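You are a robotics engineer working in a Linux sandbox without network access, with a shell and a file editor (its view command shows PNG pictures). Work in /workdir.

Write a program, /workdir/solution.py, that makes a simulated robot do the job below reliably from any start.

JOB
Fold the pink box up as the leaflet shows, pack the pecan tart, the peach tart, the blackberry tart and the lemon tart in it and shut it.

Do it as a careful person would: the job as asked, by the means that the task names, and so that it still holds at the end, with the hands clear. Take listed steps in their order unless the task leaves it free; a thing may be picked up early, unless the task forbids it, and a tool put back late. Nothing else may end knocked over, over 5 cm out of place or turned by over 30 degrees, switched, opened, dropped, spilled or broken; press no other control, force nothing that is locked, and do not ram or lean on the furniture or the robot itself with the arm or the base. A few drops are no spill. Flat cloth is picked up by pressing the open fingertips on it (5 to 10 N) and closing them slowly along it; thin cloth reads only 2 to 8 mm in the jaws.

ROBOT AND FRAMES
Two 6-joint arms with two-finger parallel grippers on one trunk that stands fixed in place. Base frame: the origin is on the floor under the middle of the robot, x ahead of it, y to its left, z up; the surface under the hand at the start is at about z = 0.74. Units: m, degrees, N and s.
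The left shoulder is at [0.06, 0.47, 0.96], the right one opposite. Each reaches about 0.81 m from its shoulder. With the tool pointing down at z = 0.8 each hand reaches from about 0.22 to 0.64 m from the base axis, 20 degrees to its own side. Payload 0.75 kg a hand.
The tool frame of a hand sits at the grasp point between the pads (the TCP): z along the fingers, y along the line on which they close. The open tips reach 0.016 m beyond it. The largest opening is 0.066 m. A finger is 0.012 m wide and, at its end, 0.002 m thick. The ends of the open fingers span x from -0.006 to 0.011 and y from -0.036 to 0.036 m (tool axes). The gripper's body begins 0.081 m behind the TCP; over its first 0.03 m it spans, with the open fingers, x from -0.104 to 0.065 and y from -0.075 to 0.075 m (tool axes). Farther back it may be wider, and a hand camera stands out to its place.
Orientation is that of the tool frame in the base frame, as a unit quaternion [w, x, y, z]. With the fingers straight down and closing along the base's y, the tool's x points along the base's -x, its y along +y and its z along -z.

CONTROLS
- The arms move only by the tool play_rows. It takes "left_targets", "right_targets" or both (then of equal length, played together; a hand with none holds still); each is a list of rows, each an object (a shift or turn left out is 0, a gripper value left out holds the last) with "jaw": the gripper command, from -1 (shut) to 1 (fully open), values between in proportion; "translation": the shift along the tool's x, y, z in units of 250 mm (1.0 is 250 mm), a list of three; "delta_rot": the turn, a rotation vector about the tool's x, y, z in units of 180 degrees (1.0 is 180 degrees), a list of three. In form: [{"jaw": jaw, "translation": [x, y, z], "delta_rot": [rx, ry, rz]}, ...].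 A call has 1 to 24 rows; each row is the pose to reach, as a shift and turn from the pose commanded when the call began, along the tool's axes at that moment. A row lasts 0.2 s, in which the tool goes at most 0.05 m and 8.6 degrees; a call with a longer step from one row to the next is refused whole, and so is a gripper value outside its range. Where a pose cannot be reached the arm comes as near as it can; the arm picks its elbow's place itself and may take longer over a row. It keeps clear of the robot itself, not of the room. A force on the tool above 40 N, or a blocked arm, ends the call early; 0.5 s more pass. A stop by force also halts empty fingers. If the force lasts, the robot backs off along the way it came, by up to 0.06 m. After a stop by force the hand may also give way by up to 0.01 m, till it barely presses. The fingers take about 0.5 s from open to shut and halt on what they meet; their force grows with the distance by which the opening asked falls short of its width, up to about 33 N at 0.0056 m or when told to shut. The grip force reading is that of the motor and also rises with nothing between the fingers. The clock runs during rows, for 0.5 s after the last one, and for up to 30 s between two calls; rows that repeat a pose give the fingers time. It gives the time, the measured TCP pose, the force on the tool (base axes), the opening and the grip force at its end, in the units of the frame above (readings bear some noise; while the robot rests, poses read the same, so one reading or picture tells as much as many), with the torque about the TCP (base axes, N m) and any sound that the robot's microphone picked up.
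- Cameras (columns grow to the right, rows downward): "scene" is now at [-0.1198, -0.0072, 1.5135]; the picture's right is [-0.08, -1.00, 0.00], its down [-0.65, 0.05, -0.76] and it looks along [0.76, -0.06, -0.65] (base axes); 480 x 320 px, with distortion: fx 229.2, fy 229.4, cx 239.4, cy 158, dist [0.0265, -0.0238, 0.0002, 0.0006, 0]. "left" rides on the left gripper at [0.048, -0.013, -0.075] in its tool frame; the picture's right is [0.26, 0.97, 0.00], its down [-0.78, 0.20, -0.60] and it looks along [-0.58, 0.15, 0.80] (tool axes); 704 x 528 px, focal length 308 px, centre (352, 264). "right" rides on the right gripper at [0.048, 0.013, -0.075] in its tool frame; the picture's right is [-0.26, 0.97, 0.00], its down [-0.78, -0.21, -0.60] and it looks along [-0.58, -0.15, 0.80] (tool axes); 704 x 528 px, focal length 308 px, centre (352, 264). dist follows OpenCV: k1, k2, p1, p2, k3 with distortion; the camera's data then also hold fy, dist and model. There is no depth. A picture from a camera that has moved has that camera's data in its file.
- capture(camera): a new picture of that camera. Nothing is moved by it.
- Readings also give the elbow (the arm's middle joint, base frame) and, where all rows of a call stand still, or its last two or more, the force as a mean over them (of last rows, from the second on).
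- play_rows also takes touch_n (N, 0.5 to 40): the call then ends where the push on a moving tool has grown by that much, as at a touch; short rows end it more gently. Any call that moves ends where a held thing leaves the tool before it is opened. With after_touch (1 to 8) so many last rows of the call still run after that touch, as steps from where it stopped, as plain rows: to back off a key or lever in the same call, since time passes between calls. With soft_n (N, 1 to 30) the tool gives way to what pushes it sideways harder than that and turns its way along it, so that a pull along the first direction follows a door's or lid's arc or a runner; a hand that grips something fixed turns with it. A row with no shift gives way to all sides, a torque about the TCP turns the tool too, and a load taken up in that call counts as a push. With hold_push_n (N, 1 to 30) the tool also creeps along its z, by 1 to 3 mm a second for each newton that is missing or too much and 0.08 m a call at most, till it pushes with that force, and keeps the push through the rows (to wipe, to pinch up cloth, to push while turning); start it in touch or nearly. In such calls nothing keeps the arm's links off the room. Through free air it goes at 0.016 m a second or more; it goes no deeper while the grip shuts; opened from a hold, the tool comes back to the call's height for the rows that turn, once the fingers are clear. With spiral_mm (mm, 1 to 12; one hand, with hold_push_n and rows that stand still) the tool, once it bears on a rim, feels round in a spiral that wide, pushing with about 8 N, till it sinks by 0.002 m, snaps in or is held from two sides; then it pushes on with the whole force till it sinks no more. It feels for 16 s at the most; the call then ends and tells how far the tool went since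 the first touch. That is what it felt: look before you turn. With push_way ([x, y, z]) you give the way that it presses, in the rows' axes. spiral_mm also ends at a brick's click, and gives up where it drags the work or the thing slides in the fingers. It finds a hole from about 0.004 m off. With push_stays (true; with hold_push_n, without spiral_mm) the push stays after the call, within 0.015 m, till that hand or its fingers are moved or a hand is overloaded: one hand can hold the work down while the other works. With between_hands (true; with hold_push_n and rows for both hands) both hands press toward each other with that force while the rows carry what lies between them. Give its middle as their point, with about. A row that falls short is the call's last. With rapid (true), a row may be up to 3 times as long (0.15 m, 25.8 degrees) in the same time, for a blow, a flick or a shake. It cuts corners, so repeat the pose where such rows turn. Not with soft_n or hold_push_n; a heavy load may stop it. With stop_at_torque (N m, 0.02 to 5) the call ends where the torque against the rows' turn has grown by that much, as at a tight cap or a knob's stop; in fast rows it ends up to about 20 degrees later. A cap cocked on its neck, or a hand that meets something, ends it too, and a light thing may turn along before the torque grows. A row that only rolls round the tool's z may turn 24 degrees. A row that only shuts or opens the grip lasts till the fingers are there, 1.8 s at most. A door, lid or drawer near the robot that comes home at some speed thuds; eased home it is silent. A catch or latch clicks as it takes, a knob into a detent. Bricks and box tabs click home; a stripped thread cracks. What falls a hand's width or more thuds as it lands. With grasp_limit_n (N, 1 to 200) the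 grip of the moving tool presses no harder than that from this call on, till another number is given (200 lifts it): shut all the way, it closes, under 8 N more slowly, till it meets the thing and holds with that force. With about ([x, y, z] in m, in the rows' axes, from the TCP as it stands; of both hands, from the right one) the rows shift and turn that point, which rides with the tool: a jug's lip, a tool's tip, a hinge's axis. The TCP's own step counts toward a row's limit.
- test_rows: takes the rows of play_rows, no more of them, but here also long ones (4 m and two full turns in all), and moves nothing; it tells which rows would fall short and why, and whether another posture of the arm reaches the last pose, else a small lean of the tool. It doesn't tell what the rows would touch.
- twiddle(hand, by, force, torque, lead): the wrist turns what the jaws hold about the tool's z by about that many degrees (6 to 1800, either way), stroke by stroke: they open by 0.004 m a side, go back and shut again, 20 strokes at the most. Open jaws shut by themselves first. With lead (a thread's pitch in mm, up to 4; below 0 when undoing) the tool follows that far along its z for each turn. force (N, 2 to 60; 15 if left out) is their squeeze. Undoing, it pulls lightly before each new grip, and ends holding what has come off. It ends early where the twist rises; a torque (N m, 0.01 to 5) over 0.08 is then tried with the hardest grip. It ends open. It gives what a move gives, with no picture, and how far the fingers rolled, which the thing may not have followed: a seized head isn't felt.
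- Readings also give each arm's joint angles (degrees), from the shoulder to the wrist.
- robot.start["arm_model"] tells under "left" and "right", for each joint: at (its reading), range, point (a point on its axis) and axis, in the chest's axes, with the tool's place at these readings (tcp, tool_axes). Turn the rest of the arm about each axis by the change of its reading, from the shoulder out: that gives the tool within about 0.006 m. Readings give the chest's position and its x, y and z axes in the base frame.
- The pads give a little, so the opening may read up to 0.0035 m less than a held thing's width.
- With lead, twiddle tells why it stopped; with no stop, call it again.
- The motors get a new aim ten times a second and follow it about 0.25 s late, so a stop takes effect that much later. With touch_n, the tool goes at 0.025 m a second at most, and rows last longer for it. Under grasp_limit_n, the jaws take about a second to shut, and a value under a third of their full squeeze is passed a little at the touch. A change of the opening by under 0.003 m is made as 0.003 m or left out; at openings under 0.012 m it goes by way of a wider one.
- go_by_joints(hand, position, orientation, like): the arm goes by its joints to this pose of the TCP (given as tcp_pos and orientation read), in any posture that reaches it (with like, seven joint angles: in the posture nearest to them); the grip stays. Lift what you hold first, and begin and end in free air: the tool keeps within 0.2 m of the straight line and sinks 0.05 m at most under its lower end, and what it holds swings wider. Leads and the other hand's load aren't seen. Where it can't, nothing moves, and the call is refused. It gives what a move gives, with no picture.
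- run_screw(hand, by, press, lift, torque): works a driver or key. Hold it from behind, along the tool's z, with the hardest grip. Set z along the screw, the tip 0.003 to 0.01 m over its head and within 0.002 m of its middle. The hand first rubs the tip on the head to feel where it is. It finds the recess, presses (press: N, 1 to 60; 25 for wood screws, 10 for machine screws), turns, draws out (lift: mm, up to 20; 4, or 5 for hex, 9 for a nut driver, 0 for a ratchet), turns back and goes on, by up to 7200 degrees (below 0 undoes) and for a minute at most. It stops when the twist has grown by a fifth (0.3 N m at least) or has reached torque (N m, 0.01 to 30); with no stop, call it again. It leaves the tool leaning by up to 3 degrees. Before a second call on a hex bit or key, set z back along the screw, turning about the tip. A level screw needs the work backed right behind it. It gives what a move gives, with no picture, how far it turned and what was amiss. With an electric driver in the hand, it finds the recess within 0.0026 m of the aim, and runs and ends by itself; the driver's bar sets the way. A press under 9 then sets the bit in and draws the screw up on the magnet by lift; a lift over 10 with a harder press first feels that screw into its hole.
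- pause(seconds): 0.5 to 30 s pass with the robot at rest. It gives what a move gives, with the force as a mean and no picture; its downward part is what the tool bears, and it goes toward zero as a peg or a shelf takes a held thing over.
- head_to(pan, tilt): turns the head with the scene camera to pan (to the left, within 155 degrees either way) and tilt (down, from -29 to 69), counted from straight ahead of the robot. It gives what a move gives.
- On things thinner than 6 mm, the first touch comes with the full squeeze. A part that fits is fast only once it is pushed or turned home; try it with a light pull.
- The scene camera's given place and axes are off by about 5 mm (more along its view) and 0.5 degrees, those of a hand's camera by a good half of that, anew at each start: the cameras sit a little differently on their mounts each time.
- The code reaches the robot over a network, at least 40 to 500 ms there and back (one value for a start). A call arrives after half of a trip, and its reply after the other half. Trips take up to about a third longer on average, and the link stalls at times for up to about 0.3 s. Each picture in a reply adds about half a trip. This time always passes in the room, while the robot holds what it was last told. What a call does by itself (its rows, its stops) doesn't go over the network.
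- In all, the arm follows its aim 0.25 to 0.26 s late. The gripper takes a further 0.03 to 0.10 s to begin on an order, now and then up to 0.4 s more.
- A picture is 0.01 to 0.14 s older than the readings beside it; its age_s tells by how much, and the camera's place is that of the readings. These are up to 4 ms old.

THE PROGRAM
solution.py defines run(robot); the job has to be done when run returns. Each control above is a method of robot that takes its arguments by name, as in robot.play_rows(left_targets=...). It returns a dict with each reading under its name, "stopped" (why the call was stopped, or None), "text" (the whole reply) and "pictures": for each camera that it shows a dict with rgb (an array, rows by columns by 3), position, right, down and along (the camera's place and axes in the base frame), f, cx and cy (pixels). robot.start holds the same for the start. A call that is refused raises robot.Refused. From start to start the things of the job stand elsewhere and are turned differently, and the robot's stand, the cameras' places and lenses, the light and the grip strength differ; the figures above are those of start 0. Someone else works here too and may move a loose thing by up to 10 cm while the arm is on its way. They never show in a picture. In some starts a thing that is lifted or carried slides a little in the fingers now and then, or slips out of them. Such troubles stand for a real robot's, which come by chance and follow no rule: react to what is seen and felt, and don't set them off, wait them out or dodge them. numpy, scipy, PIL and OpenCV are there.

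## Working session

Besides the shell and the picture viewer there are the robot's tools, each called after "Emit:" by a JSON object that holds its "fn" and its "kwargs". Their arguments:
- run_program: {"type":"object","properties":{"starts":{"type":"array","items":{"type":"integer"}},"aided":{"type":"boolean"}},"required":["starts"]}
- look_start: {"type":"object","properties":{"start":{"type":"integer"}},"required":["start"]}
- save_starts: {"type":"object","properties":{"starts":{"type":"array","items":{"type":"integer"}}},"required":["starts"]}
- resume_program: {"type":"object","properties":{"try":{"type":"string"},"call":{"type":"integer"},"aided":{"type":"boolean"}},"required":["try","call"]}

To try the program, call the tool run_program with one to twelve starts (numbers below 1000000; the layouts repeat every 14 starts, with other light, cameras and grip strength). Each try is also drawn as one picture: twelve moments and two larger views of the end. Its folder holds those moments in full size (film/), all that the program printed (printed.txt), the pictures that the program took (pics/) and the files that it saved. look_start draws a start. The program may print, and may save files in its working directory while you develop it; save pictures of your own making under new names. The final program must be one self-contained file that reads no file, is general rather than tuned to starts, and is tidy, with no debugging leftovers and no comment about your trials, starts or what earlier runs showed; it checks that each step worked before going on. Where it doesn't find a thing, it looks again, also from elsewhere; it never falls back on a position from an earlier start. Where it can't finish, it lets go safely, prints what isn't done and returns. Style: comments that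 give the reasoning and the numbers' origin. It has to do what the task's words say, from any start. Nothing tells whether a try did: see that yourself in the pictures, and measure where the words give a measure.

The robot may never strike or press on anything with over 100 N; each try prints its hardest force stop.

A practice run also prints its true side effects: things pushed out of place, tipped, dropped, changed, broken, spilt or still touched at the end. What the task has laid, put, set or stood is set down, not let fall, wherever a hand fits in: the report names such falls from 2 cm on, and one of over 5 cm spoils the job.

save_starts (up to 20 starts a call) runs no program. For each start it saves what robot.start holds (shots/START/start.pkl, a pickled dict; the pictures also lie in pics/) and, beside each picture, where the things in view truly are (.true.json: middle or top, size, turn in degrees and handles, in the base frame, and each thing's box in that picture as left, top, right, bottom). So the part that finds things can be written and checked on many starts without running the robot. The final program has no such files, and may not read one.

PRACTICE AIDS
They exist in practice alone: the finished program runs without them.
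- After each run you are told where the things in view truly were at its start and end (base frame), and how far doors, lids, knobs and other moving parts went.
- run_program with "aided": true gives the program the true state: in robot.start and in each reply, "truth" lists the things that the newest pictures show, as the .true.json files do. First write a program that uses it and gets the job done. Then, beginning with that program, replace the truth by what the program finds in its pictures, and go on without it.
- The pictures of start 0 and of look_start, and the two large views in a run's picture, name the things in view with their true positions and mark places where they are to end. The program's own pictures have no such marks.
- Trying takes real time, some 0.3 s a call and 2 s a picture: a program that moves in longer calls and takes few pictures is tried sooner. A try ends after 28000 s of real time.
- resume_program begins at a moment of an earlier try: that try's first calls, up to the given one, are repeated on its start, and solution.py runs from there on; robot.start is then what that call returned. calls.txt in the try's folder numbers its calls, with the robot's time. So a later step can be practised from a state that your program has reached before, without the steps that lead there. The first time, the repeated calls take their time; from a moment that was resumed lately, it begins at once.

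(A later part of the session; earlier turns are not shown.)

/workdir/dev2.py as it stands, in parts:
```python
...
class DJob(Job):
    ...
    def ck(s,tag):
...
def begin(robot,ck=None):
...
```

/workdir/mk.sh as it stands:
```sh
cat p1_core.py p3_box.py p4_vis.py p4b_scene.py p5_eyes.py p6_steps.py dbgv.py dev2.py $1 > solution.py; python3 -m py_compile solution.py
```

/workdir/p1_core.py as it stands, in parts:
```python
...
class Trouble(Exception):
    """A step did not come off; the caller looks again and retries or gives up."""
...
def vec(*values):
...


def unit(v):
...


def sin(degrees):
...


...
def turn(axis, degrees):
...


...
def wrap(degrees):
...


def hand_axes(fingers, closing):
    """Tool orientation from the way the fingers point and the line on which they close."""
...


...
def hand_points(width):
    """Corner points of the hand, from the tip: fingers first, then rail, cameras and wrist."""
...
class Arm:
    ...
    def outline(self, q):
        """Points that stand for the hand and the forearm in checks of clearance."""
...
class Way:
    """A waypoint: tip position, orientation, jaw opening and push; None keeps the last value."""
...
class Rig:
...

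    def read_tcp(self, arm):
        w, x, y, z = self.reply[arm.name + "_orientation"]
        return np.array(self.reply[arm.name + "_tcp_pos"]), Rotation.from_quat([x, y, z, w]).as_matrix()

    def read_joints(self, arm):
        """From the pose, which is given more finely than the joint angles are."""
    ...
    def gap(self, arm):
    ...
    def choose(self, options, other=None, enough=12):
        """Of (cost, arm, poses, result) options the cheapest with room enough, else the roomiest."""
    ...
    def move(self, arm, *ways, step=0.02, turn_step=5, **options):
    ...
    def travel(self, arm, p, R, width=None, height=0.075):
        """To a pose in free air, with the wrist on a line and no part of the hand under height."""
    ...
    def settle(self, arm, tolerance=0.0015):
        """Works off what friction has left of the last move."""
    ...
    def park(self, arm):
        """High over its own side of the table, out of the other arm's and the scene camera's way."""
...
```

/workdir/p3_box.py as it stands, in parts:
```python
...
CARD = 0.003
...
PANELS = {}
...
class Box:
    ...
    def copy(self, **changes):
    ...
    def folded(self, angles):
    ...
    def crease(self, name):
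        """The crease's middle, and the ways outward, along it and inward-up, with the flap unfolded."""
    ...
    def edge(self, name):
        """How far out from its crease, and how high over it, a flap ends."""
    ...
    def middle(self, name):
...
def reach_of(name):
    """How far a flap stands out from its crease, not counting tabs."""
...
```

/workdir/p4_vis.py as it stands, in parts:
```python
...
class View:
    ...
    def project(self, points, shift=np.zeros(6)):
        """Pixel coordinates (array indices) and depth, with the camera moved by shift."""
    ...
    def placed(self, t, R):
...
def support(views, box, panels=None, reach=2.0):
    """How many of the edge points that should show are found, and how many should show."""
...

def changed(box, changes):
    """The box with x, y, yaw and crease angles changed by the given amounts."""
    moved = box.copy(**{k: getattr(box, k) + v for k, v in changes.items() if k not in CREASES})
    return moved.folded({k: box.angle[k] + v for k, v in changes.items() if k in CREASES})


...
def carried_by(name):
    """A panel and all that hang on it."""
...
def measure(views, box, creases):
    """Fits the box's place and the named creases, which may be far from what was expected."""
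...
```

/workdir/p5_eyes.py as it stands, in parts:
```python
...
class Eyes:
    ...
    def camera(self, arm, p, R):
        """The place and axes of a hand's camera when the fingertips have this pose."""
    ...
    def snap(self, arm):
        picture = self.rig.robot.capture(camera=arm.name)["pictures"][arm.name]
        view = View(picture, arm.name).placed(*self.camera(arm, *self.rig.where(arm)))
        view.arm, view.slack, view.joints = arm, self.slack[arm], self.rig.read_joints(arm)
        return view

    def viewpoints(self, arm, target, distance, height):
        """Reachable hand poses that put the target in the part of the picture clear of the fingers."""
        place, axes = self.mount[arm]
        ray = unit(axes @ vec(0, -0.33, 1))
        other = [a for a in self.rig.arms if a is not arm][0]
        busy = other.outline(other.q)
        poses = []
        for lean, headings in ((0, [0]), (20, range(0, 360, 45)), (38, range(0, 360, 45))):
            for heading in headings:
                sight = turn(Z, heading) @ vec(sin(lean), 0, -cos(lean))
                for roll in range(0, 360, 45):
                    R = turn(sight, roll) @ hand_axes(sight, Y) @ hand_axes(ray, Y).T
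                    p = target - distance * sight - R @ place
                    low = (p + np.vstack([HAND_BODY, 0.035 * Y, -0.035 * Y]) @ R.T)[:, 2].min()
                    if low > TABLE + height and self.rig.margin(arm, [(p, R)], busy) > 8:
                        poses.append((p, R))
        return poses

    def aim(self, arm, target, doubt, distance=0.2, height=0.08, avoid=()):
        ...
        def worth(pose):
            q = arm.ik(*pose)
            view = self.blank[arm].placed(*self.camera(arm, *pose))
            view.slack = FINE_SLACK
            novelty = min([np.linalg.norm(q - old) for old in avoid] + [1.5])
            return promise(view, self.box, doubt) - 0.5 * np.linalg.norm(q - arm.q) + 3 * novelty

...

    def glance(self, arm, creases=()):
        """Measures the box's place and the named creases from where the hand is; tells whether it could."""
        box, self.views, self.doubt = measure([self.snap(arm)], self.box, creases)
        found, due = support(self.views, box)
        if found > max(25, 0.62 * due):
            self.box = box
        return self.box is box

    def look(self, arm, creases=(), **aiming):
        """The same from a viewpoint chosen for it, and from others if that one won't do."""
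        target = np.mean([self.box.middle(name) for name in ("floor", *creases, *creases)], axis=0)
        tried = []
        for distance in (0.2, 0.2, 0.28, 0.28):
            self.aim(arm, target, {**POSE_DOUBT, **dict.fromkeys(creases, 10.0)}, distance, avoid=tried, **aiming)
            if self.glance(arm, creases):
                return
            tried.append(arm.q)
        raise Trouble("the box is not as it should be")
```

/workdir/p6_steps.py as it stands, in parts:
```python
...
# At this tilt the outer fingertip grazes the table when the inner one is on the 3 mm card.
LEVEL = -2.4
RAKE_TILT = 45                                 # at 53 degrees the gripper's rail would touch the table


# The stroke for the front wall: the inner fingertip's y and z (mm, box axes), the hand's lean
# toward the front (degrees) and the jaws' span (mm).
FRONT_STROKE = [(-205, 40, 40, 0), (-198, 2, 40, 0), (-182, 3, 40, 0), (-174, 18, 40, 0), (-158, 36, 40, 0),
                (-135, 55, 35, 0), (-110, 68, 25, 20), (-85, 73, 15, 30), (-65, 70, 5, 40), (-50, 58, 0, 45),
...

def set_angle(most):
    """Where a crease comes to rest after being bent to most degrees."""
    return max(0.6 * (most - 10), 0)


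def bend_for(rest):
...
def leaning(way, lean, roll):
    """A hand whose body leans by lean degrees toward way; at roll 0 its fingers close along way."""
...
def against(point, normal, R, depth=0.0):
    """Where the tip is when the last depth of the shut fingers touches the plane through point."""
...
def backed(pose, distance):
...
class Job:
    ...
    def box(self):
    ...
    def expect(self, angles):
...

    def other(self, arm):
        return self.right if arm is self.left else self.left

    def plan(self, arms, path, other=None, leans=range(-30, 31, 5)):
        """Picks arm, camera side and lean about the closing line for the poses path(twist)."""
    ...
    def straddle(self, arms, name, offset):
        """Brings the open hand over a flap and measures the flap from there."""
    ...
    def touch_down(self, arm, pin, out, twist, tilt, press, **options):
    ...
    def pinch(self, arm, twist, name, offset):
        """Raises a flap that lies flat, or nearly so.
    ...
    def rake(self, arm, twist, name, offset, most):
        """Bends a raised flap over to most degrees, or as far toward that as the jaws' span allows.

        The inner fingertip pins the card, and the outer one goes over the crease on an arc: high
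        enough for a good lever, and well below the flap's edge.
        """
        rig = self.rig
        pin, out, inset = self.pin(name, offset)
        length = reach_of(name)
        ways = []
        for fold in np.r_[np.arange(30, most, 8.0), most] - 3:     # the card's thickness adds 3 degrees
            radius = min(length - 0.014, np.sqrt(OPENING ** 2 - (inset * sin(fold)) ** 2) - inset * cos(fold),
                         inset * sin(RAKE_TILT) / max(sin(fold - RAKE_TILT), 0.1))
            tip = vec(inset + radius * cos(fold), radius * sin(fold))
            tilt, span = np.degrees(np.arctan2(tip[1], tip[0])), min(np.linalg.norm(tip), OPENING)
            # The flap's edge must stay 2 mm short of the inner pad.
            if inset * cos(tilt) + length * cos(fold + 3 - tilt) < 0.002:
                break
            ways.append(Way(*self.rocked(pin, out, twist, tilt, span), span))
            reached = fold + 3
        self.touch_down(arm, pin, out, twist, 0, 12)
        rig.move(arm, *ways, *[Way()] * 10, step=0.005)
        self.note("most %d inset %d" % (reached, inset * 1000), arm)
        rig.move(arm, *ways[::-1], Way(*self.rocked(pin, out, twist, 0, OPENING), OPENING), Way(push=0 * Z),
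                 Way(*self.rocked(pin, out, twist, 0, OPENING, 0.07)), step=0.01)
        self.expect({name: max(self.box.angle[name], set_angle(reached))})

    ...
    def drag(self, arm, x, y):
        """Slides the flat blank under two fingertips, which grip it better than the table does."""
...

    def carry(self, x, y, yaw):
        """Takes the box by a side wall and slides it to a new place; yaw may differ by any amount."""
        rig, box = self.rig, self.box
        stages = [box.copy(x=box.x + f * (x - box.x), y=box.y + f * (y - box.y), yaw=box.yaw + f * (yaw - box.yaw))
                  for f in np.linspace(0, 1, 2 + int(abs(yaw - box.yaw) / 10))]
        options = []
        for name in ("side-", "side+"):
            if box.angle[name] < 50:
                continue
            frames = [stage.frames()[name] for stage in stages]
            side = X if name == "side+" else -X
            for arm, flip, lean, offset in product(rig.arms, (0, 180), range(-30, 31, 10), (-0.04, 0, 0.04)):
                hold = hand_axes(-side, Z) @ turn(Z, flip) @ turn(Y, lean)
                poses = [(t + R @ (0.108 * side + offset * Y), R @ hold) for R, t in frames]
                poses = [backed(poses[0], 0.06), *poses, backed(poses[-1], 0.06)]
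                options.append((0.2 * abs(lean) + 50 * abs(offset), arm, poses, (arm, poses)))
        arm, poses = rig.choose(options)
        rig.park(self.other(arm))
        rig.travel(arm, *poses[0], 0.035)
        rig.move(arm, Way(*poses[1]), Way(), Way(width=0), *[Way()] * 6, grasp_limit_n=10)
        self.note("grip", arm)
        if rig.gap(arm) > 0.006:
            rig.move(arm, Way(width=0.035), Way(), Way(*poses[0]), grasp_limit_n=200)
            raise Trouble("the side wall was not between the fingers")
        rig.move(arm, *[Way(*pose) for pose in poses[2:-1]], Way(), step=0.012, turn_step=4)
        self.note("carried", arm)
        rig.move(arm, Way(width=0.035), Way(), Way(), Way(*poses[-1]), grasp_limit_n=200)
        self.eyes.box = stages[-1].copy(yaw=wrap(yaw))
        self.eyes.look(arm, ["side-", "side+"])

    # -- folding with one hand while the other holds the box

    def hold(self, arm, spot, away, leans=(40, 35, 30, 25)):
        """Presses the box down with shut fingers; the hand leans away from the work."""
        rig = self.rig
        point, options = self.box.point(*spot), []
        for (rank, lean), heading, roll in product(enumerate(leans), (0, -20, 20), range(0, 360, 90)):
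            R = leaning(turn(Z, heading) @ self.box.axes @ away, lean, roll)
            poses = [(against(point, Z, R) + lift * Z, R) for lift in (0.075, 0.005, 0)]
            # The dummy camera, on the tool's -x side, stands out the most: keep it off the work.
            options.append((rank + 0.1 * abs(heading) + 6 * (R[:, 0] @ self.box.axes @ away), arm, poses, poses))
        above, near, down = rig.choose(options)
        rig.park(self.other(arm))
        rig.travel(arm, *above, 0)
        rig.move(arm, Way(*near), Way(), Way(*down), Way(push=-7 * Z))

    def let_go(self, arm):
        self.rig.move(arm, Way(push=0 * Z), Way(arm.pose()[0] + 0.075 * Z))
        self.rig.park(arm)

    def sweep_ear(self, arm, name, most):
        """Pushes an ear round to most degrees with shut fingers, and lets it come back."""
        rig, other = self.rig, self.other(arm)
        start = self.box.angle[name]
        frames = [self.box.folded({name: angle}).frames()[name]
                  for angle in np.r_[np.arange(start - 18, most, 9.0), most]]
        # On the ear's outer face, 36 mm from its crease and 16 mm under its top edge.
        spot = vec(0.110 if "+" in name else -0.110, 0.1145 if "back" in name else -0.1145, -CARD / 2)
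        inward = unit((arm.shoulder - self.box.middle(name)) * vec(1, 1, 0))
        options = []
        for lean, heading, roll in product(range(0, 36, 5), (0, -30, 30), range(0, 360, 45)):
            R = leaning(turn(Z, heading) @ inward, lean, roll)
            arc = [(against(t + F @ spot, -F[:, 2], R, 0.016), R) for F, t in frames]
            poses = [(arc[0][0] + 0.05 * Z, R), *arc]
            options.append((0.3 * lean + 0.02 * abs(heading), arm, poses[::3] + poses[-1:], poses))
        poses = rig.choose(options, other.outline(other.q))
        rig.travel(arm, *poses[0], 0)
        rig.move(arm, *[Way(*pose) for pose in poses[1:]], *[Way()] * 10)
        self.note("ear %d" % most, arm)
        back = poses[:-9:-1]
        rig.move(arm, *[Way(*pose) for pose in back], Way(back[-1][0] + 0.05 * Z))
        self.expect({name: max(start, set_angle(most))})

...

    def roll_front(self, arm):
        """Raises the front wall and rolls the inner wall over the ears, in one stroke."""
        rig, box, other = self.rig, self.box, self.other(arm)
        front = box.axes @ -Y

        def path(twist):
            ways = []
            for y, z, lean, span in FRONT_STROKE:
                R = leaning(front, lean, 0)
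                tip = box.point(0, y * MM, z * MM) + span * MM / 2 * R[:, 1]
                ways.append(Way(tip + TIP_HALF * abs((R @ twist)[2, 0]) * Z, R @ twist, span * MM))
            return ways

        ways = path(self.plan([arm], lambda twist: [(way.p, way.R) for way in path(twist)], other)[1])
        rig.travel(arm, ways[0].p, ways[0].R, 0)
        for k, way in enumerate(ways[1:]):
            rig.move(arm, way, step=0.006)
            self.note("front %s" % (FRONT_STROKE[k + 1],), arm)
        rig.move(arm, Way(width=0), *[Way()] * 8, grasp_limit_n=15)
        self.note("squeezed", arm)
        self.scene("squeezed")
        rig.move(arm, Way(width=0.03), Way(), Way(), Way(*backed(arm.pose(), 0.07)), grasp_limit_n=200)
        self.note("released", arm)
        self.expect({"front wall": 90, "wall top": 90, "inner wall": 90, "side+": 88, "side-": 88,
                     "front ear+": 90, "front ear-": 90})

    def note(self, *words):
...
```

```bash
cd /workdir
python3 - <<'E'
s=open('p6_steps.py').read()
s=s.replace('''        rig.move(arm, *ways, *[Way()] * 10, step=0.005)
''','''        rig.move(arm, *ways[:-5], step=0.005)
        for way in ways[-5:]:
            rig.move(arm, way, Way(), step=0.005)
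            self.note("rake w%d" % (way.width * 1000), arm)
        rig.move(arm, *[Way()] * 10)
''')
open('p6_steps.py','w').write(s)
E
cat > e2.py <<'E'
def main(robot):
    j,_=begin(robot,'038_start8/ck_s2.pkl'); rig,eyes=j.rig,j.eyes; L,R=rig.arms
    for n,most in (('side-',160),('side+',168)):
        arm,tw=j.straddle([L],n,0); j.rake(arm,tw,n,0,most); eyes.look(arm,[n])
    j.ck('s3')
E
sh mk.sh e2.py
```

```text
(no output)
```

Emit:
{"fn": "resume_program", "kwargs": {"try": "038_start8", "call": 136, "aided": true}}

```text
start 8: the program ran to its end; ended at 352 s after 38 calls; force stops 0; side effects: none; picture: runs/041_start8/film.png
truly, at the start (base frame, m): pink box middle [0.445, 0.049, 0.741], turned 1.0 degrees; pecan tart middle [0.453, -0.267, 0.755], turned -179.0 degrees; pink box inside top [0.445, 0.051, 0.743], turned 1.0 degrees; peach tart middle [0.371, -0.269, 0.755], turned -142.0 degrees; blackberry tart middle [0.455, -0.357, 0.755], turned -105.0 degrees; lemon tart middle [0.373, -0.359, 0.755], turned -68.0 degrees; small baking sheet middle [0.413, -0.313, 0.744], turned -179.0 degrees; pink box left side middle [0.343, 0.048, 0.741], turned to -0.0 degrees (shut 90.0, open 0.0); pink box left front ear middle [0.344, -0.059, 0.741], turned to -0.0 degrees (shut 90.0, open 0.0); pink box left back ear middle [0.342, 0.155, 0.741], turned to 0.0 degrees (shut 90.0, open 0.0); pink box front wall middle [0.446, -0.058, 0.741], turned to -0.0 degrees (shut 90.0, open 0.0); pink box wall top middle [0.446, -0.087, 0.741], turned to -0.0 degrees (shut 90.0, open 0.0); pink box inner wall middle [0.446, -0.115, 0.741], turned to 0.0 degrees (shut 90.0, open 0.0); pink box back wall middle [0.444, 0.157,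 0.741], turned to -0.0 degrees (shut 90.0, open 0.0); pink box left lid wing middle [0.351, 0.261, 0.741], turned to 0.0 degrees (shut 90.0, open 0.0); pink box right side middle [0.547, 0.05, 0.741], turned to -0.0 degrees (shut 90.0, open 0.0)
truly, at the end (base frame, m): pink box middle [0.433, 0.192, 0.741], turned 6.0 degrees; pecan tart middle [0.453, -0.267, 0.755], turned -179.0 degrees; pink box inside top [0.433, 0.194, 0.743], turned 6.0 degrees; peach tart middle [0.371, -0.269, 0.755], turned -142.0 degrees; blackberry tart middle [0.455, -0.357, 0.755], turned -105.0 degrees; lemon tart middle [0.373, -0.359, 0.755], turned -68.0 degrees; pink box right side middle [0.511, 0.201, 0.767], turned to 85.8 degrees (shut 90.0, open 0.0); pink box left side middle [0.349, 0.183, 0.766], turned to 72.1 degrees (shut 90.0, open 0.0); pink box front wall middle [0.445, 0.085, 0.742], turned to 0.3 degrees (shut 90.0, open 0.0); pink box right front ear middle [0.529, 0.095, 0.766], turned to -12.7 degrees (shut 90.0, open 0.0); pink box left front ear middle [0.357, 0.076, 0.765], turned to -7.1 degrees (shut 90.0, open 0.0); pink box wall top middle [0.448, 0.057, 0.742], turned to -0.1 degrees (shut 90.0, open 0.0); pink box inner wall middle [0.451, 0.028, 0.742], turned to -0.1 degrees (shut 90.0, open 0.0); pink box back wall middle [0.421, 0.299, 0.742], turned to 0.0 degrees (shut 90.0, open 0.0); pink box right back ear middle [0.506, 0.307, 0.766], turned to -12.7 degrees (shut 90.0, open 0.0); pink box left back ear middle [0.334, 0.289, 0.765], turned to -7.1 degrees (shut 90.0, open 0.0)
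truly, parts that move: pink box left side turns from 90 (shut) to 0 (open) degrees: -0 at the start, -0 to 145.2 on the way, 72.1 at the end; pink box left front ear turns from 90 (shut) to 0 (open) degrees: -0 at the start, -21 to 0.3 on the way, -7.1 at the end; pink box left back ear turns from 90 (shut) to 0 (open) degrees: 0 at the start, -20.9 to 0.3 on the way, -7.1 at the end; pink box front wall turns from 90 (shut) to 0 (open) degrees: -0 at the start, -0 to 0.5 on the way, 0.3 at the end; pink box wall top turns from 90 (shut) to 0 (open) degrees: -0 at the start, -0.1 to -0 on the way, -0.1 at the end; pink box inner wall turns from 90 (shut) to 0 (open) degrees: 0 at the start, -0.1 to 0 on the way, -0.1 at the end; pink box back wall turns from 90 (shut) to 0 (open) degrees: -0 at the start, -0 to 0.2 on the way, 0 at the end; pink box left lid wing turns from 90 (shut) to 0 (open) degrees: 0 at the start, 0 to 0.2 on the way, 0.2 at the end
```

```bash
cd /workdir && cut -c1-190 runs/041_start8/log.txt | head -50
```

```text
LOOK23  (422.1 190.7 6.1) S-=71 sup 148/158 sd 3.0 0.6 | true (422.0 188.0 6.0) S-=71
#142 rake w30 L e[-3.3  1.6 -0.5] F[-14   7  23] w28.1 (423.0 187.0 6.0) S+=68 S-=129
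#143 rake w26 L e[-3.4  1.5 -0.3] F[-15   6  23] w25.0 (424.0 187.0 5.0) S+=68 S-=134 FE-=-1 BE-=-1
#144 rake w22 L e[-2.8  1.2 -0.7] F[-12   5  21] w19.1 (424.0 187.0 5.0) S+=68 S-=145 FE-=-21 BE-=-21
#146 rake w17 L e[ 1.  -0.7  1.1] F[-5  2 16] w18.3 (432.0 187.0 7.0) S+=68 S-=142 FE-=-19 BE-=-19
#148 rake w16 L e[ 1.  -0.8  1.5] F[ 3 -3 17] w17.9 (433.0 187.0 7.0) S+=68 S-=143 FE-=-18 BE-=-18
#149 most 160 inset 40 L e[ 1.2 -0.9  1.4] F[ 3 -2 16] w17.5 (433.0 187.0 7.0) S+=68 S-=144 FE-=-21 BE-=-21
LOOK24  (435.4 191.4 6.6) S-=84 sup 215/320 sd 1.8 0.4 | true (436.0 188.0 6.0) S-=84
LOOK25  (436.1 191.8 6.6) S+=69 sup 104/106 sd 0.6 3.0 | true (436.0 188.0 6.0) S+=68
#161 rake w34 L e[ 1.6  2.8 -0.6] F[ 2 -2 17] w33.1 (435.0 190.0 6.0) S+=124 S-=80 FE-=-7 BE-=-7
#162 rake w30 L e[ 2.1  3.3 -0.1] F[ 5 -3 15] w29.3 (435.0 191.0 6.0) S+=129 S-=77 FE-=-7 BE-=-7
#163 rake w26 L e[2.4 3.5 0.2] F[ 3  0 15] w26.1 (435.0 192.0 6.0) S+=134 S-=75 FE+=-1 FE-=-7 BE+=-1 BE-=-7
#165 rake w22 L e[ 2.2  4.  -0.1] F[ 4  0 13] w21.8 (435.0 192.0 6.0) S+=142 S-=72 FE+=-17 FE-=-7 BE+=-17 BE-=-7
#166 rake w17 L e[2.8 4.  0.7] F[ 5 -2 16] w19.5 (435.0 192.0 6.0) S+=147 S-=72 FE+=-29 FE-=-7 BE+=-28 BE-=-7
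#167 most 158 inset 40 L e[2.7 4.  0.7] F[ 4 -1 18] w19.5 (435.0 192.0 6.0) S+=147 S-=72 FE+=-29 FE-=-7 BE+=-28 BE-=-7
LOOK26 FAILED (436.1 191.8 6.6) S+=89 sup 42/185 sd 0.5 3.0 | true (433.0 192.0 6.0) S+=86
LOOK27  (433.5 195.6 6.2) S+=87 sup 150/231 sd 0.4 0.6 | true (433.0 192.0 6.0) S+=86
CK s3 call 174 t 351.7
```

```bash
cd /workdir
python3 - <<'E'
s=open('p6_steps.py').read()
s=s.replace('''        rig.move(arm, *ways[:-5], step=0.005)
        for way in ways[-5:]:
            rig.move(arm, way, Way(), step=0.005)
            self.note("rake w%d" % (way.width * 1000), arm)
        rig.move(arm, *[Way()] * 10)
''','''        rig.move(arm, *ways, *[Way()] * 10, step=0.005)
''')
s=s.replace('''RAKE_TILT = 45                                 # at 53 degrees the gripper's rail would touch the table
''','')
s=s.replace('''        length = reach_of(name)
        ways = []
        for fold in np.r_''','''        length = reach_of(name)
        # Tilted further, the gripper's rail would meet the opposite side wall, or the table.
        limit = 33 if "side" in name else 45
        ways = []
        for fold in np.r_''')
s=s.replace("inset * sin(RAKE_TILT) / max(sin(fold - RAKE_TILT), 0.1))","inset * sin(limit) / max(sin(fold - limit), 0.1))")
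s=s.replace("self.touch_down(arm, pin, out, twist, 0, 12)","self.touch_down(arm, pin, out, twist, 0, 16)")
old=s[s.index('FRONT_STROKE = '):s.index('def set_angle')]
s=s.replace(old,'''FRONT_STROKE = [(-205, 40, 30, 0), (-198, 3, 30, 0), (-186, 3, 30, 0), (-176, 14, 30, 0), (-160, 28, 30, 0),
                (-143, 36, 30, 0), (-128, 40, 30, 0), (-112, 42, 30, 0), (-97, 43, 30, 0), (-84, 44, 30, 0),
                (-84, 58, 30, 0), (-80, 70, 25, 10), (-69, 71, 15, 25), (-58, 66, 5, 36), (-51, 57, 0, 42),
                (-50, 44, 0, 42), (-57, 34, 0, 29), (-66, 27, 0, 19), (-69, 25, 0, 16)]


''')
old=s[s.index('    def sweep_ear'):s.index('    def roll_front')]
s=s.replace(old,'''    def sweep(self, arm, name, most):
        """Pushes an ear or a side round to most degrees with shut fingers, and lets it come back."""
        rig, other = self.rig, self.other(arm)
        start = self.box.angle[name]
        frames = [self.box.folded({name: angle}).frames()[name]
                  for angle in np.r_[np.arange(start - 18, most, 9.0), most]]
        # On the outer face, 16 mm under the top edge; on an ear, 36 mm from its crease.
        spot = vec(0.110 if "+" in name else -0.110,
                   0.1145 if "back" in name else -0.1145 if "front" in name else -0.05, -CARD / 2)
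        inward = unit((arm.shoulder - self.box.middle(name)) * vec(1, 1, 0))
        options = []
        for lean, heading, roll in product(range(0, 36, 5), (0, -30, 30), range(0, 360, 45)):
            R = leaning(turn(Z, heading) @ inward, lean, roll)
            arc = [(against(t + F @ spot, -F[:, 2], R, 0.016), R) for F, t in frames]
            poses = [(arc[0][0] + 0.05 * Z, R), *arc]
            options.append((0.3 * lean + 0.02 * abs(heading), arm, poses[::3] + poses[-1:], poses))
        poses = rig.choose(options, other.outline(other.q))
        rig.travel(arm, *poses[0], 0)
        rig.move(arm, *[Way(*pose) for pose in poses[1:]], *[Way()] * (10 if most > 100 else 1))
        self.note("sweep %s %d" % (name, most), arm)
        back = poses[:0:-1][:9]
        rig.move(arm, *[Way(*pose) for pose in back], Way(back[-1][0] + 0.05 * Z))
        self.expect({name: max(start, set_angle(most), 84 * (most < 100))})

    def turn_in_ear(self, arm, name, goal):
        extra = 0
        for _ in range(4):
            self.sweep(arm, name, min(bend_for(goal) + extra, 165))
            self.eyes.look(arm, [name, PANELS[name][0]])
            if self.box.angle[name] > goal - 8:
                return
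            extra += min((goal - self.box.angle[name]) / 0.6, 15)
        raise Trouble("the %s doesn't stay in" % name)

''')
s=s.replace("Way(*down), Way(push=-7 * Z))","Way(*down), Way(push=-10 * Z))")
open('p6_steps.py','w').write(s)
E
cat > e2.py <<'E'
def main(robot):
    j,_=begin(robot,'041_start8/ck_s3.pkl'); rig,eyes=j.rig,j.eyes; L,R=rig.arms
    for k in range(2):
        arm,tw=j.straddle([L],'wall top',0); j.pinch(arm,tw,'wall top',0); eyes.look(arm,['wall top','inner wall'])
    j.ck('wt')
    j.carry(0.43,0.04,0); j.ck('st')
    j.hold(L,(0,0.06,CARD),Y)
    for n in ('front ear-','front ear+'): j.turn_in_ear(R,n,82)
    for n in ('side-','side+'):
        if j.box.angle[n]<82: j.sweep(R,n,93); eyes.look(R,[n])
    j.ck('fe')
    j.roll_front(R)
    eyes.look(R,['front wall','wall top','inner wall','side+','side-'])
    j.ck('fw')
E
sh mk.sh e2.py
```

```text
(no output)
```

Emit:
{"fn": "resume_program", "kwargs": {"try": "041_start8", "call": 174, "aided": true}}

```text
start 8: the program ran to its end; ended at 567 s after 91 calls; force stops 1, the hardest at 40 N; side effects: tart box is still touched; tart box right front ear is still touched; picture: runs/042_start8/film.png
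truly, at the start (base frame, m): pink box middle [0.445, 0.049, 0.741], turned 1.0 degrees; pecan tart middle [0.453, -0.267, 0.755], turned -179.0 degrees; pink box inside top [0.445, 0.051, 0.743], turned 1.0 degrees; peach tart middle [0.371, -0.269, 0.755], turned -142.0 degrees; blackberry tart middle [0.455, -0.357, 0.755], turned -105.0 degrees; lemon tart middle [0.373, -0.359, 0.755], turned -68.0 degrees; small baking sheet middle [0.413, -0.313, 0.744], turned -179.0 degrees; pink box left side middle [0.343, 0.048, 0.741], turned to -0.0 degrees (shut 90.0, open 0.0); pink box left front ear middle [0.344, -0.059, 0.741], turned to -0.0 degrees (shut 90.0, open 0.0); pink box left back ear middle [0.342, 0.155, 0.741], turned to 0.0 degrees (shut 90.0, open 0.0); pink box front wall middle [0.446, -0.058, 0.741], turned to -0.0 degrees (shut 90.0, open 0.0); pink box wall top middle [0.446, -0.087, 0.741], turned to -0.0 degrees (shut 90.0, open 0.0); pink box inner wall middle [0.446, -0.115, 0.741], turned to 0.0 degrees (shut 90.0, open 0.0); pink box back wall middle [0.444, 0.157, 0.741], turned to -0.0 degrees (shut 90.0, open 0.0); pink box left lid wing middle [0.351, 0.261, 0.741], turned to 0.0 degrees (shut 90.0, open 0.0); pink box right side middle [0.547, 0.05, 0.741], turned to -0.0 degrees (shut 90.0, open 0.0)
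truly, at the end (base frame, m): pink box middle [0.45, 0.046, 0.742], turned 9.0 degrees; pecan tart middle [0.453, -0.267, 0.755], turned -179.0 degrees; pink box inside top [0.449, 0.047, 0.743], turned 9.0 degrees; peach tart middle [0.371, -0.269, 0.755], turned -142.0 degrees; blackberry tart middle [0.455, -0.357, 0.755], turned -105.0 degrees; lemon tart middle [0.373, -0.359, 0.755], turned -68.0 degrees; pink box back wall middle [0.434, 0.152, 0.741], turned to 0.2 degrees (shut 90.0, open 0.0); pink box right front ear middle [0.531, -0.05, 0.766], turned to 12.8 degrees (shut 90.0, open 0.0); pink box right back ear middle [0.511, 0.162, 0.768], turned to -12.5 degrees (shut 90.0, open 0.0); pink box left back ear middle [0.352, 0.138, 0.766], turned to -7.1 degrees (shut 90.0, open 0.0); pink box right side middle [0.521, 0.057, 0.767], turned to 99.1 degrees (shut 90.0, open 0.0); pink box left side middle [0.371, 0.034, 0.767], turned to 83.5 degrees (shut 90.0, open 0.0); pink box front wall middle [0.466, -0.06, 0.742], turned to -0.7 degrees (shut 90.0, open 0.0); pink box wall top middle [0.47, -0.089, 0.742], turned to 5.2 degrees (shut 90.0, open 0.0); pink box inner wall middle [0.475, -0.117, 0.744], turned to 0.3 degrees (shut 90.0, open 0.0); pink box lid middle [0.418, 0.252, 0.742], turned to -0.0 degrees (shut 90.0, open 0.0)
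truly, parts that move: pink box left side turns from 90 (shut) to 0 (open) degrees: -0 at the start, -0 to 145.2 on the way, 83.5 at the end; pink box left front ear turns from 90 (shut) to 0 (open) degrees: -0 at the start, -21 to 4.7 on the way, 4.7 at the end; pink box left back ear turns from 90 (shut) to 0 (open) degrees: 0 at the start, -20.9 to 0.2 on the way, -7.1 at the end; pink box front wall turns from 90 (shut) to 0 (open) degrees: -0 at the start, -0.7 to 0.5 on the way, -0.7 at the end; pink box wall top turns from 90 (shut) to 0 (open) degrees: -0 at the start, -0.1 to 22.6 on the way, 5.2 at the end; pink box inner wall turns from 90 (shut) to 0 (open) degrees: 0 at the start, -1.4 to 14.6 on the way, 0.3 at the end; pink box back wall turns from 90 (shut) to 0 (open) degrees: -0 at the start, -0.4 to 0.2 on the way, 0.2 at the end; pink box left lid wing turns from 90 (shut) to 0 (open) degrees: 0 at the start, 0 to 0.2 on the way, 0.2 at the end
```

```bash
cd /workdir && cut -c1-190 runs/042_start8/log.txt | sed 's/BE[-+]=-[0-9]* *//g' | head -70
```

```text
LOOK28  (436.2 194.6 6.1) WT=-3 IW=-1 sup 64/101 sd 1.3 3.0 6.0 6.5 | true (433.0 192.0 6.0) 
#182 pinch L e[-2.4  1.3 -0.4] F[ 9 -9 11] w59.7 (431.0 193.0 6.0) S+=86 S-=72 FE+=-13 FE-=-7 WT=2 IW=1
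#183 t10 f8 w61 L e[-2.6  2.  -0.4] F[ 9 -9 10] w59.3 (431.0 193.0 6.0) S+=86 S-=72 FE+=-13 FE-=-7 WT=8 IW=7
#184 t21 f20 w61 L e[-3.4  1.7 -0.9] F[ 7 -8  9] w56.2 (432.0 194.0 6.0) S+=86 S-=72 FE+=-13 FE-=-7 WT=13 IW=13
#185 t32 f32 w60 L e[-4.1  2.5 -0.9] F[ 6 -6 11] w55.8 (432.0 195.0 5.0) S+=86 S-=72 FE+=-13 FE-=-7 WT=23 IW=15
#186 t40 f41 w60 L e[-5.   7.9 -7.4] F[1 1 6] w35.1 (432.0 193.0 5.0) S+=86 S-=72 FE+=-13 FE-=-7 WT=5 IW=-1
LOOK29  (431.4 197.8 5.3) WT=10 IW=-6 sup 81/123 sd 1.0 3.0 5.9 6.6 | true (432.0 196.0 5.0) WT=5 IW=-1
LOOK30  (434.4 198.2 5.0) WT=7 IW=-7 sup 61/82 sd 1.3 3.0 6.0 6.6 | true (432.0 196.0 5.0) WT=5 IW=-1
#197 pinch L e[ 0.1  0.4 -0.5] F[ 8 -9  8] w57.7 (431.0 197.0 5.0) S+=86 S-=72 FE+=-13 FE-=-7 WT=7
#198 t10 f12 w61 L e[-0.1  1.6 -0.9] F[ 8 -9  8] w57.3 (431.0 197.0 5.0) S+=86 S-=72 FE+=-13 FE-=-7 WT=13 IW=5
#199 t21 f24 w61 L e[-0.8  2.  -1.1] F[ 7 -7 10] w56.6 (431.0 197.0 5.0) S+=86 S-=72 FE+=-13 FE-=-7 WT=20 IW=10
#200 t32 f36 w60 L e[-5.2  9.4 -9.5] F[1 1 3] w18.3 (429.0 197.0 4.0) S+=86 S-=72 FE+=-13 FE-=-7 WT=7
LOOK31  (428.3 195.9 4.4) WT=9 IW=-9 sup 104/161 sd 1.1 0.8 6.0 6.6 | true (429.0 197.0 4.0) WT=7
CK wt call 204 t 411.4
#207 grip L e[ 4.4 -1.3  5.1] F[-2  2  1] w2.0 (434.0 198.0 5.0) S+=86 S-=73 FE+=-13 FE-=-7 WT=7
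#208 carried L e[ 4.  -1.8  7.1] F[-4  9  2] w2.0 (435.0 42.0 1.0) S+=86 S-=72 FE+=-13 FE-=-7 WT=7 TILT1 z0.743
LOOK32 FAILED (430.0 40.0 0.0) S+=85 S-=73 sup 10/175 sd 0.6 0.7 1.4 | true (435.0 42.0 1.0) S+=86 S-=72
LOOK33  (436.0 44.9 0.8) S+=87 S-=72 sup 122/192 sd 0.5 0.9 1.6 | true (435.0 42.0 1.0) S+=86 S-=72
CK st call 213 t 436.4
#219 sweep front ear- 146 R e[-1.   0.9  0.3] F[ -7 -10   2] w0.0 (441.0 44.0 3.0) S+=86 S-=107 FE-=2 WT=7
LOOK34  (442.8 47.6 4.5) S-=83 FE-=4 sup 108/157 sd 1.1 1.5 0.8 3.0 | true (443.0 44.0 4.0) S-=84 FE-=3
#225 sweep front ear- 161 R e[ 1.8 -0.7  2. ] F[ -7 -10   2] w0.0 (457.0 51.0 11.0) S+=86 S-=101 FE-=4 WT=8
LOOK35 FAILED (442.8 47.6 4.5) S-=83 FE-=91 sup 16/212 sd 0.6 1.0 10.0 3.0 | true (457.0 50.0 12.0) S-=84 FE-=5
LOOK36 FAILED (442.8 47.6 4.5) S-=83 FE-=91 sup 45/278 sd 1.1 0.9 2.1 1.7 | true (457.0 50.0 12.0) S-=84 FE-=5
LOOK37 FAILED (442.8 47.6 4.5) S-=83 FE-=91 sup 39/348 sd 2.6 10.0 10.0 2.8 | true (457.0 50.0 12.0) S-=84 FE-=5
LOOK38  (458.2 51.9 12.6) S-=86 FE-=83 sup 154/205 sd 0.6 1.5 2.0 1.8 | true (457.0 50.0 12.0) S-=84 FE-=5
#238 sweep front ear+ 146 R e[ 5.  -6.7  4.6] F[ -7 -10   3] w0.0 (456.0 49.0 11.0) S+=120 S-=84 WT=6
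LOOK39 FAILED (458.2 51.9 12.6) S+=88 FE+=82 sup 63/300 sd 0.5 0.8 1.0 1.1 3.0 | true (454.0 47.0 10.0) S+=86
LOOK40 FAILED (458.2 51.9 12.6) S+=88 FE+=82 sup 16/185 sd 0.5 0.7 1.4 3.0 1.5 | true (454.0 47.0 10.0) S+=86
LOOK41  (453.6 50.7 10.8) S+=87 sup 225/327 sd 0.4 0.6 0.3 1.5 2.4 | true (454.0 47.0 10.0) S+=86
#248 sweep front ear+ 161 R e[ 5.1 -3.8  5.3] F[-2 -3  5] w0.0 (453.0 47.0 10.0) S+=114 S-=84 WT=5
LOOK42 FAILED (453.6 50.7 10.8) S+=87 FE+=91 sup 101/291 sd 0.5 0.8 1.0 1.5 3.0 | true (452.0 46.0 9.0) S+=86
LOOK43 FAILED (453.6 50.7 10.8) S+=87 FE+=91 sup 31/189 sd 0.5 0.7 1.4 3.0 1.5 | true (452.0 46.0 9.0) S+=86
LOOK44  (453.4 51.6 9.5) S+=87 sup 139/221 sd 0.5 1.4 0.6 3.0 1.3 | true (452.0 46.0 9.0) S+=86
#258 sweep front ear+ 165 R e[ 4.5 -3.4  4.8] F[-8 -9  4] w0.0 (451.0 46.0 9.0) S+=114 S-=84 WT=5
LOOK45 FAILED (453.4 51.6 9.5) S+=87 FE+=93 sup 69/288 sd 0.5 0.8 1.2 1.8 3.0 | true (450.0 46.0 9.0) S+=86
LOOK46  (448.6 50.2 8.4)  sup 159/248 sd 0.5 0.6 0.8 1.0 1.9 | true (450.0 46.0 9.0) S+=86
  ~~~~~~~~~~~~~^^^^^^^^
  File "solution.py", line 1334, in turn_in_ear
    self.sweep(arm, name, min(bend_for(goal) + extra, 165))
    ~~~~~~~~~~^^^^^^^^^^^^^^^^^^^^^^^^^^^^^^^^^^^^^^^^^^^^^
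  File "solution.py", line 1325, in sweep
    rig.move(arm, *[Way(*pose) for pose in poses[1:]], *[Way()] * (10 if most > 100 else 1))
    ~~~~~~~~^^^^^^^^^^^^^^^^^^^^^^^^^^^^^^^^^^^^^^^^^^^^^^^^^^^^^^^^^^^^^^^^^^^^^^^^^^^^^^^^
  File "solution.py", line 339, in move
    self.play({arm: self.steps(arm, ways, step, turn_step)}, **options)
    ~~~~~~~~~^^^^^^^^^^^^^^^^^^^^^^^^^^^^^^^^^^^^^^^^^^^^^^^^^^^^^^^^^^
  File "solution.py", line 332, in play
    raise Stopped("the arm was stopped: %s" % reason)
<run_path>.Stopped: the arm was stopped: stopped in row 5 (right hand): the force on the tool passed its limit at 40 N (the readings are from after the stop); the commanded pose is now the m
```

```bash
cd /workdir
python3 - <<'E'
s=open('p5_eyes.py').read()
s=s.replace('''        view.arm, view.slack, view.joints = arm, self.slack[arm], self.rig.read_joints(arm)
        return view
''','''        view.arm, view.slack, view.joints = arm, self.slack[arm], self.rig.read_joints(arm)
        return self.masked(view, self.rig.other(arm))

    @staticmethod
    def masked(view, arm):
        """The view without the part that this arm's hand covers."""
        p, R = arm.pose()
        view.clear = view.clear.copy()
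        for points in hand_points(arm.width + 0.006):
            pixels, depth = view.project(p + points @ R.T)
            if (depth > 0.03).sum() > 2:
                cv2.fillConvexPoly(view.clear, cv2.convexHull(pixels[depth > 0.03].astype("i4")), 0)
        return view
''')
s=s.replace('''        other = [a for a in self.rig.arms if a is not arm][0]
''','''        other = self.rig.other(arm)
''')
s=s.replace('''            view = self.blank[arm].placed(*self.camera(arm, *pose))
''','''            view = self.masked(self.blank[arm].placed(*self.camera(arm, *pose)), self.rig.other(arm))
''')
old=s[s.index('    def glance'):s.index('    def look')]
s=s.replace(old,'''    def glance(self, arm, creases=()):
        """Measures the box's place and the named creases from where the hand is; tells whether it could."""
        view = self.snap(arm)
        for _ in range(2):
            box, self.views, self.doubt = measure([view], self.box, creases)
            if not borne_out(self.views, box, None, 25):
                return False
            unsure = [name for name in creases if not borne_out(self.views, box, carried_by(name), 8)]
            self.box = box.folded({name: self.box.angle[name] for name in unsure})
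            if not unsure:
                return True
        return False

''')
open('p5_eyes.py','w').write(s)

s=open('p4_vis.py').read()
s=s.replace('''def changed(box, changes):''','''def borne_out(views, box, panels, least):
    found, due = support(views, box, panels)
    return found > max(least, 0.6 * due)


def changed(box, changes):''')
open('p4_vis.py','w').write(s)

s=open('p1_core.py').read()
s=s.replace('''    def read_tcp(self, arm):''','''    def other(self, arm):
        return self.right if arm is self.left else self.left

    def read_tcp(self, arm):''')
open('p1_core.py','w').write(s)

s=open('p6_steps.py').read()
s=s.replace('''    def other(self, arm):
        return self.right if arm is self.left else self.left

''','').replace('self.other(arm)','self.rig.other(arm)').replace('rig.park(self.rig.other','rig.park(rig.other').replace('self.rig.park(rig.other','self.rig.park(self.rig.other')
old=s[s.index('    def carry'):s.index('    # -- folding with one hand')]
s=s.replace(old,'''    def grip_poses(self, box, name, offset, twist):
        """The hand on a side wall that stands upright, 20 mm below its top edge."""
        R, t = box.folded({name: UPRIGHT}).frames()[name]
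        side = X if name == "side+" else -X
        return t + R @ (0.108 * side + offset * Y), R @ hand_axes(-side, Z) @ twist

    def grip(self, arm, name, pose):
        rig = self.rig
        rig.park(rig.other(arm))
        rig.travel(arm, *backed(pose, 0.06), 0.05)
        rig.move(arm, Way(*pose), Way())
        rig.settle(arm)
        rig.move(arm, Way(width=0.012), Way(), Way(width=0), *[Way()] * 3, grasp_limit_n=200)
        self.note("grip", arm)
        if not 0.0005 < rig.gap(arm) < 0.006:
            self.let_go(arm)
            raise Trouble("the side wall was not between the fingers")
        self.expect({name: UPRIGHT})

    def let_go(self, arm):
        """Lifts a hand that holds the box, by a wall or by pressing on it."""
        rig = self.rig
        rig.move(arm, Way(push=0 * Z), Way(), Way(width=0.03 * (rig.gap(arm) > 0.0005)), Way(), Way(),
                 Way(*backed(arm.pose(), 0.07)))

    def carry(self, x, y, yaw):
        """Takes the box by a side wall and slides it to a new place; yaw may differ by any amount."""
        rig, box = self.rig, self.box
        stages = [box.copy(x=box.x + f * (x - box.x), y=box.y + f * (y - box.y), yaw=box.yaw + f * (yaw - box.yaw))
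                  for f in np.linspace(0, 1, 2 + int(abs(yaw - box.yaw) / 10))]
        options = []
        for name, arm, flip, lean, offset in product(SIDES, rig.arms, (0, 180), range(-30, 31, 10), (-0.04, 0, 0.04)):
            if box.angle[name] > 50:
                poses = [self.grip_poses(stage, name, offset, turn(Z, flip) @ turn(Y, lean)) for stage in stages]
                options.append((0.2 * abs(lean) + 50 * abs(offset), arm,
                                [backed(poses[0], 0.06), *poses, backed(poses[-1], 0.06)], (arm, name, poses)))
        arm, name, poses = rig.choose(options)
        self.grip(arm, name, poses[0])
        rig.move(arm, *[Way(*pose) for pose in poses[1:]], Way(), step=0.012, turn_step=4)
        self.note("carried", arm)
        self.let_go(arm)
        self.eyes.box = self.box.copy(x=x, y=y, yaw=wrap(yaw))
        self.eyes.look(arm, SIDES)

    def hold_side(self, arm, name, away):
        """Holds a side wall upright and presses the box down by it; the hand leans toward away."""
        options = []
        for flip, lean, offset in product((0, 180), range(-40, 41, 5), (0.02, 0.04)):
            pose = self.grip_poses(self.box, name, offset * away[1], turn(Z, flip) @ turn(Y, lean))
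            toward = self.box.axes @ away
            cost = 0.2 * abs(np.degrees(np.arcsin(-pose[1][:, 2] @ toward)) - 30) + 3 * pose[1][:, 0] @ toward
            options.append((cost - 50 * offset, arm, [backed(pose, 0.06), pose], pose))
        self.grip(arm, name, self.rig.choose(options))
        self.rig.move(arm, Way(push=-10 * Z))

''')
old=s[s.index('    def let_go(self, arm):\n        self.rig.move'):s.index('    def sweep(')]
s=s.replace(old,'')
s=s.replace('''LEVEL = -2.4
''','''LEVEL = -2.4
SIDES = ["side-", "side+"]
UPRIGHT = 86                                   # a side wall whose ears swing clear of the floor
''')
old=s[s.index('FRONT_STROKE = '):s.index('def set_angle')]
s=s.replace(old,'''FRONT_STROKE = [(-205, 40, 30, 0), (-198, 2, 30, 0), (-185.5, 2, 30, 0), (-184.5, 8, 30, 0), (-182, 16, 30, 0),
                (-175, 28, 30, 0), (-162, 36, 30, 0),
                (-143, 38, 30, 0), (-128, 40, 30, 0), (-112, 42, 30, 0), (-97, 43, 30, 0), (-84, 44, 30, 0),
                (-84, 58, 30, 0), (-80, 70, 25, 10), (-69, 71, 15, 25), (-58, 66, 5, 36), (-51, 57, 0, 42),
                (-50, 44, 0, 42), (-57, 34, 0, 29), (-66, 27, 0, 19), (-69, 25, 0, 16)]


''')
open('p6_steps.py','w').write(s)
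E
cat > e2.py <<'E'
def main(robot):
    j,_=begin(robot,'042_start8/ck_wt.pkl'); rig,eyes=j.rig,j.eyes; L,R=rig.arms
    j.carry(0.43,0.04,0); j.ck('st')
    for n in '-+':
        j.hold_side(L,'side'+n,Y); j.turn_in_ear(R,'front ear'+n,82); j.let_go(L); j.note('let go',L)
    j.hold(L,(0,0.06,CARD),Y)
    eyes.look(R,SIDES+['front ear-','front ear+'])
    j.ck('fe')
    j.roll_front(R)
    eyes.look(R,['front wall','wall top','inner wall','side+','side-'])
    j.ck('fw')
E
sh mk.sh e2.py
```

```text
(no output)
```

Emit:
{"fn": "resume_program", "kwargs": {"try": "042_start8", "call": 204, "aided": true}}

```text
start 8: the program ran to its end; ended at 451 s after 17 calls; force stops 0; side effects: none; picture: runs/043_start8/film.png
truly, at the start (base frame, m): pink box middle [0.445, 0.049, 0.741], turned 1.0 degrees; pecan tart middle [0.453, -0.267, 0.755], turned -179.0 degrees; pink box inside top [0.445, 0.051, 0.743], turned 1.0 degrees; peach tart middle [0.371, -0.269, 0.755], turned -142.0 degrees; blackberry tart middle [0.455, -0.357, 0.755], turned -105.0 degrees; lemon tart middle [0.373, -0.359, 0.755], turned -68.0 degrees; small baking sheet middle [0.413, -0.313, 0.744], turned -179.0 degrees; pink box left side middle [0.343, 0.048, 0.741], turned to -0.0 degrees (shut 90.0, open 0.0); pink box left front ear middle [0.344, -0.059, 0.741], turned to -0.0 degrees (shut 90.0, open 0.0); pink box left back ear middle [0.342, 0.155, 0.741], turned to 0.0 degrees (shut 90.0, open 0.0); pink box front wall middle [0.446, -0.058, 0.741], turned to -0.0 degrees (shut 90.0, open 0.0); pink box wall top middle [0.446, -0.087, 0.741], turned to -0.0 degrees (shut 90.0, open 0.0); pink box inner wall middle [0.446, -0.115, 0.741], turned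 to 0.0 degrees (shut 90.0, open 0.0); pink box back wall middle [0.444, 0.157, 0.741], turned to -0.0 degrees (shut 90.0, open 0.0); pink box left lid wing middle [0.351, 0.261, 0.741], turned to 0.0 degrees (shut 90.0, open 0.0); pink box right side middle [0.547, 0.05, 0.741], turned to -0.0 degrees (shut 90.0, open 0.0)
truly, at the end (base frame, m): pink box middle [0.428, 0.042, 0.742], turned 0.0 degrees; pecan tart middle [0.453, -0.267, 0.755], turned -179.0 degrees; pink box inside top [0.428, 0.043, 0.743], turned 0.0 degrees; peach tart middle [0.371, -0.269, 0.755], turned -142.0 degrees; blackberry tart middle [0.455, -0.357, 0.755], turned -105.0 degrees; lemon tart middle [0.373, -0.359, 0.755], turned -68.0 degrees; pink box right side middle [0.506, 0.042, 0.767], turned to 85.4 degrees (shut 90.0, open 0.0); pink box left side middle [0.349, 0.041, 0.767], turned to 83.7 degrees (shut 90.0, open 0.0); pink box right back ear middle [0.512, 0.148, 0.767], turned to -12.7 degrees (shut 90.0, open 0.0); pink box left back ear middle [0.344, 0.148, 0.767], turned to -7.1 degrees (shut 90.0, open 0.0); pink box back wall middle [0.427, 0.149, 0.742], turned to -0.1 degrees (shut 90.0, open 0.0); pink box right front ear middle [0.514, -0.064, 0.766], turned to -12.7 degrees (shut 90.0, open 0.0); pink box left front ear middle [0.346, -0.066, 0.766], turned to -7.1 degrees (shut 90.0, open 0.0); pink box front wall middle [0.429, -0.066, 0.742], turned to 0.2 degrees (shut 90.0, open 0.0); pink box wall top middle [0.429, -0.094, 0.742], turned to 6.8 degrees (shut 90.0, open 0.0); pink box inner wall middle [0.429, -0.123, 0.745], turned to -0.6 degrees (shut 90.0, open 0.0)
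truly, parts that move: pink box left side turns from 90 (shut) to 0 (open) degrees: -0 at the start, -0 to 85.3 on the way, 83.7 at the end; pink box left front ear turns from 90 (shut) to 0 (open) degrees: -0 at the start, -7.1 to -0 on the way, -7.1 at the end; pink box left back ear turns from 90 (shut) to 0 (open) degrees: 0 at the start, -7.1 to 0 on the way, -7.1 at the end; pink box front wall turns from 90 (shut) to 0 (open) degrees: -0 at the start, -0.1 to 0.3 on the way, 0.2 at the end; pink box wall top turns from 90 (shut) to 0 (open) degrees: -0 at the start, -0.1 to 22.6 on the way, 6.8 at the end; pink box inner wall turns from 90 (shut) to 0 (open) degrees: 0 at the start, -1.4 to 14.6 on the way, -0.6 at the end; pink box back wall turns from 90 (shut) to 0 (open) degrees: -0 at the start, -0.2 to -0 on the way, -0.1 at the end; pink box left lid wing turns from 90 (shut) to 0 (open) degrees: 0 at the start, 0 to 0.2 on the way, 0.2 at the end
```

```bash
cd /workdir && cut -c1-190 runs/043_start8/log.txt | sed 's/BE[-+]=-[0-9]* *//g' | head -70
```

```text
#210 grip L e[ 0.5 -1.4  1. ] F[-1  2  4] w2.0 (429.0 197.0 5.0) S+=86 S-=85 FE+=-13 FE-=-7 WT=7
#211 carried L e[-2.3 -0.8  2.6] F[-5  8  2] w2.0 (428.0 42.0 0.0) S+=85 S-=85 FE+=-13 FE-=-7 WT=7
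LOOK32 FAILED (430.0 40.0 0.0) S+=85 S-=86 sup 47/175 sd 0.6 0.7 1.5 | true (428.0 42.0 0.0) S+=85 S-=84
LOOK33 FAILED (428.3 43.7 0.4) S+=85 S-=86 sup 109/222 sd 0.5 0.5 1.1 | true (428.0 42.0 0.0) S+=85 S-=84
LOOK34 FAILED (427.1 45.3 0.6) S+=85 S-=84 sup 211/312 sd 0.5 0.5 1.2 | true (428.0 42.0 0.0) S+=85 S-=84
LOOK35 FAILED (427.1 44.0 0.5) S+=85 S-=84 sup 225/315 sd 0.6 0.5 3.0 | true (428.0 42.0 0.0) S+=85 S-=84
Traceback (most recent call last):
  File "solution.py", line 1495, in run
    try: main(robot)
         ~~~~^^^^^^^
  File "solution.py", line 1499, in main
    j.carry(0.43,0.04,0); j.ck('st')
    ~~~~~~~^^^^^^^^^^^^^
  File "solution.py", line 1323, in carry
    self.eyes.look(arm, SIDES)
    ~~~~~~~~~~~~~~^^^^^^^^^^^^
  File "solution.py", line 1059, in look
    raise Trouble("the box is not as it should be")
<run_path>.Trouble: the box is not as it should be
```

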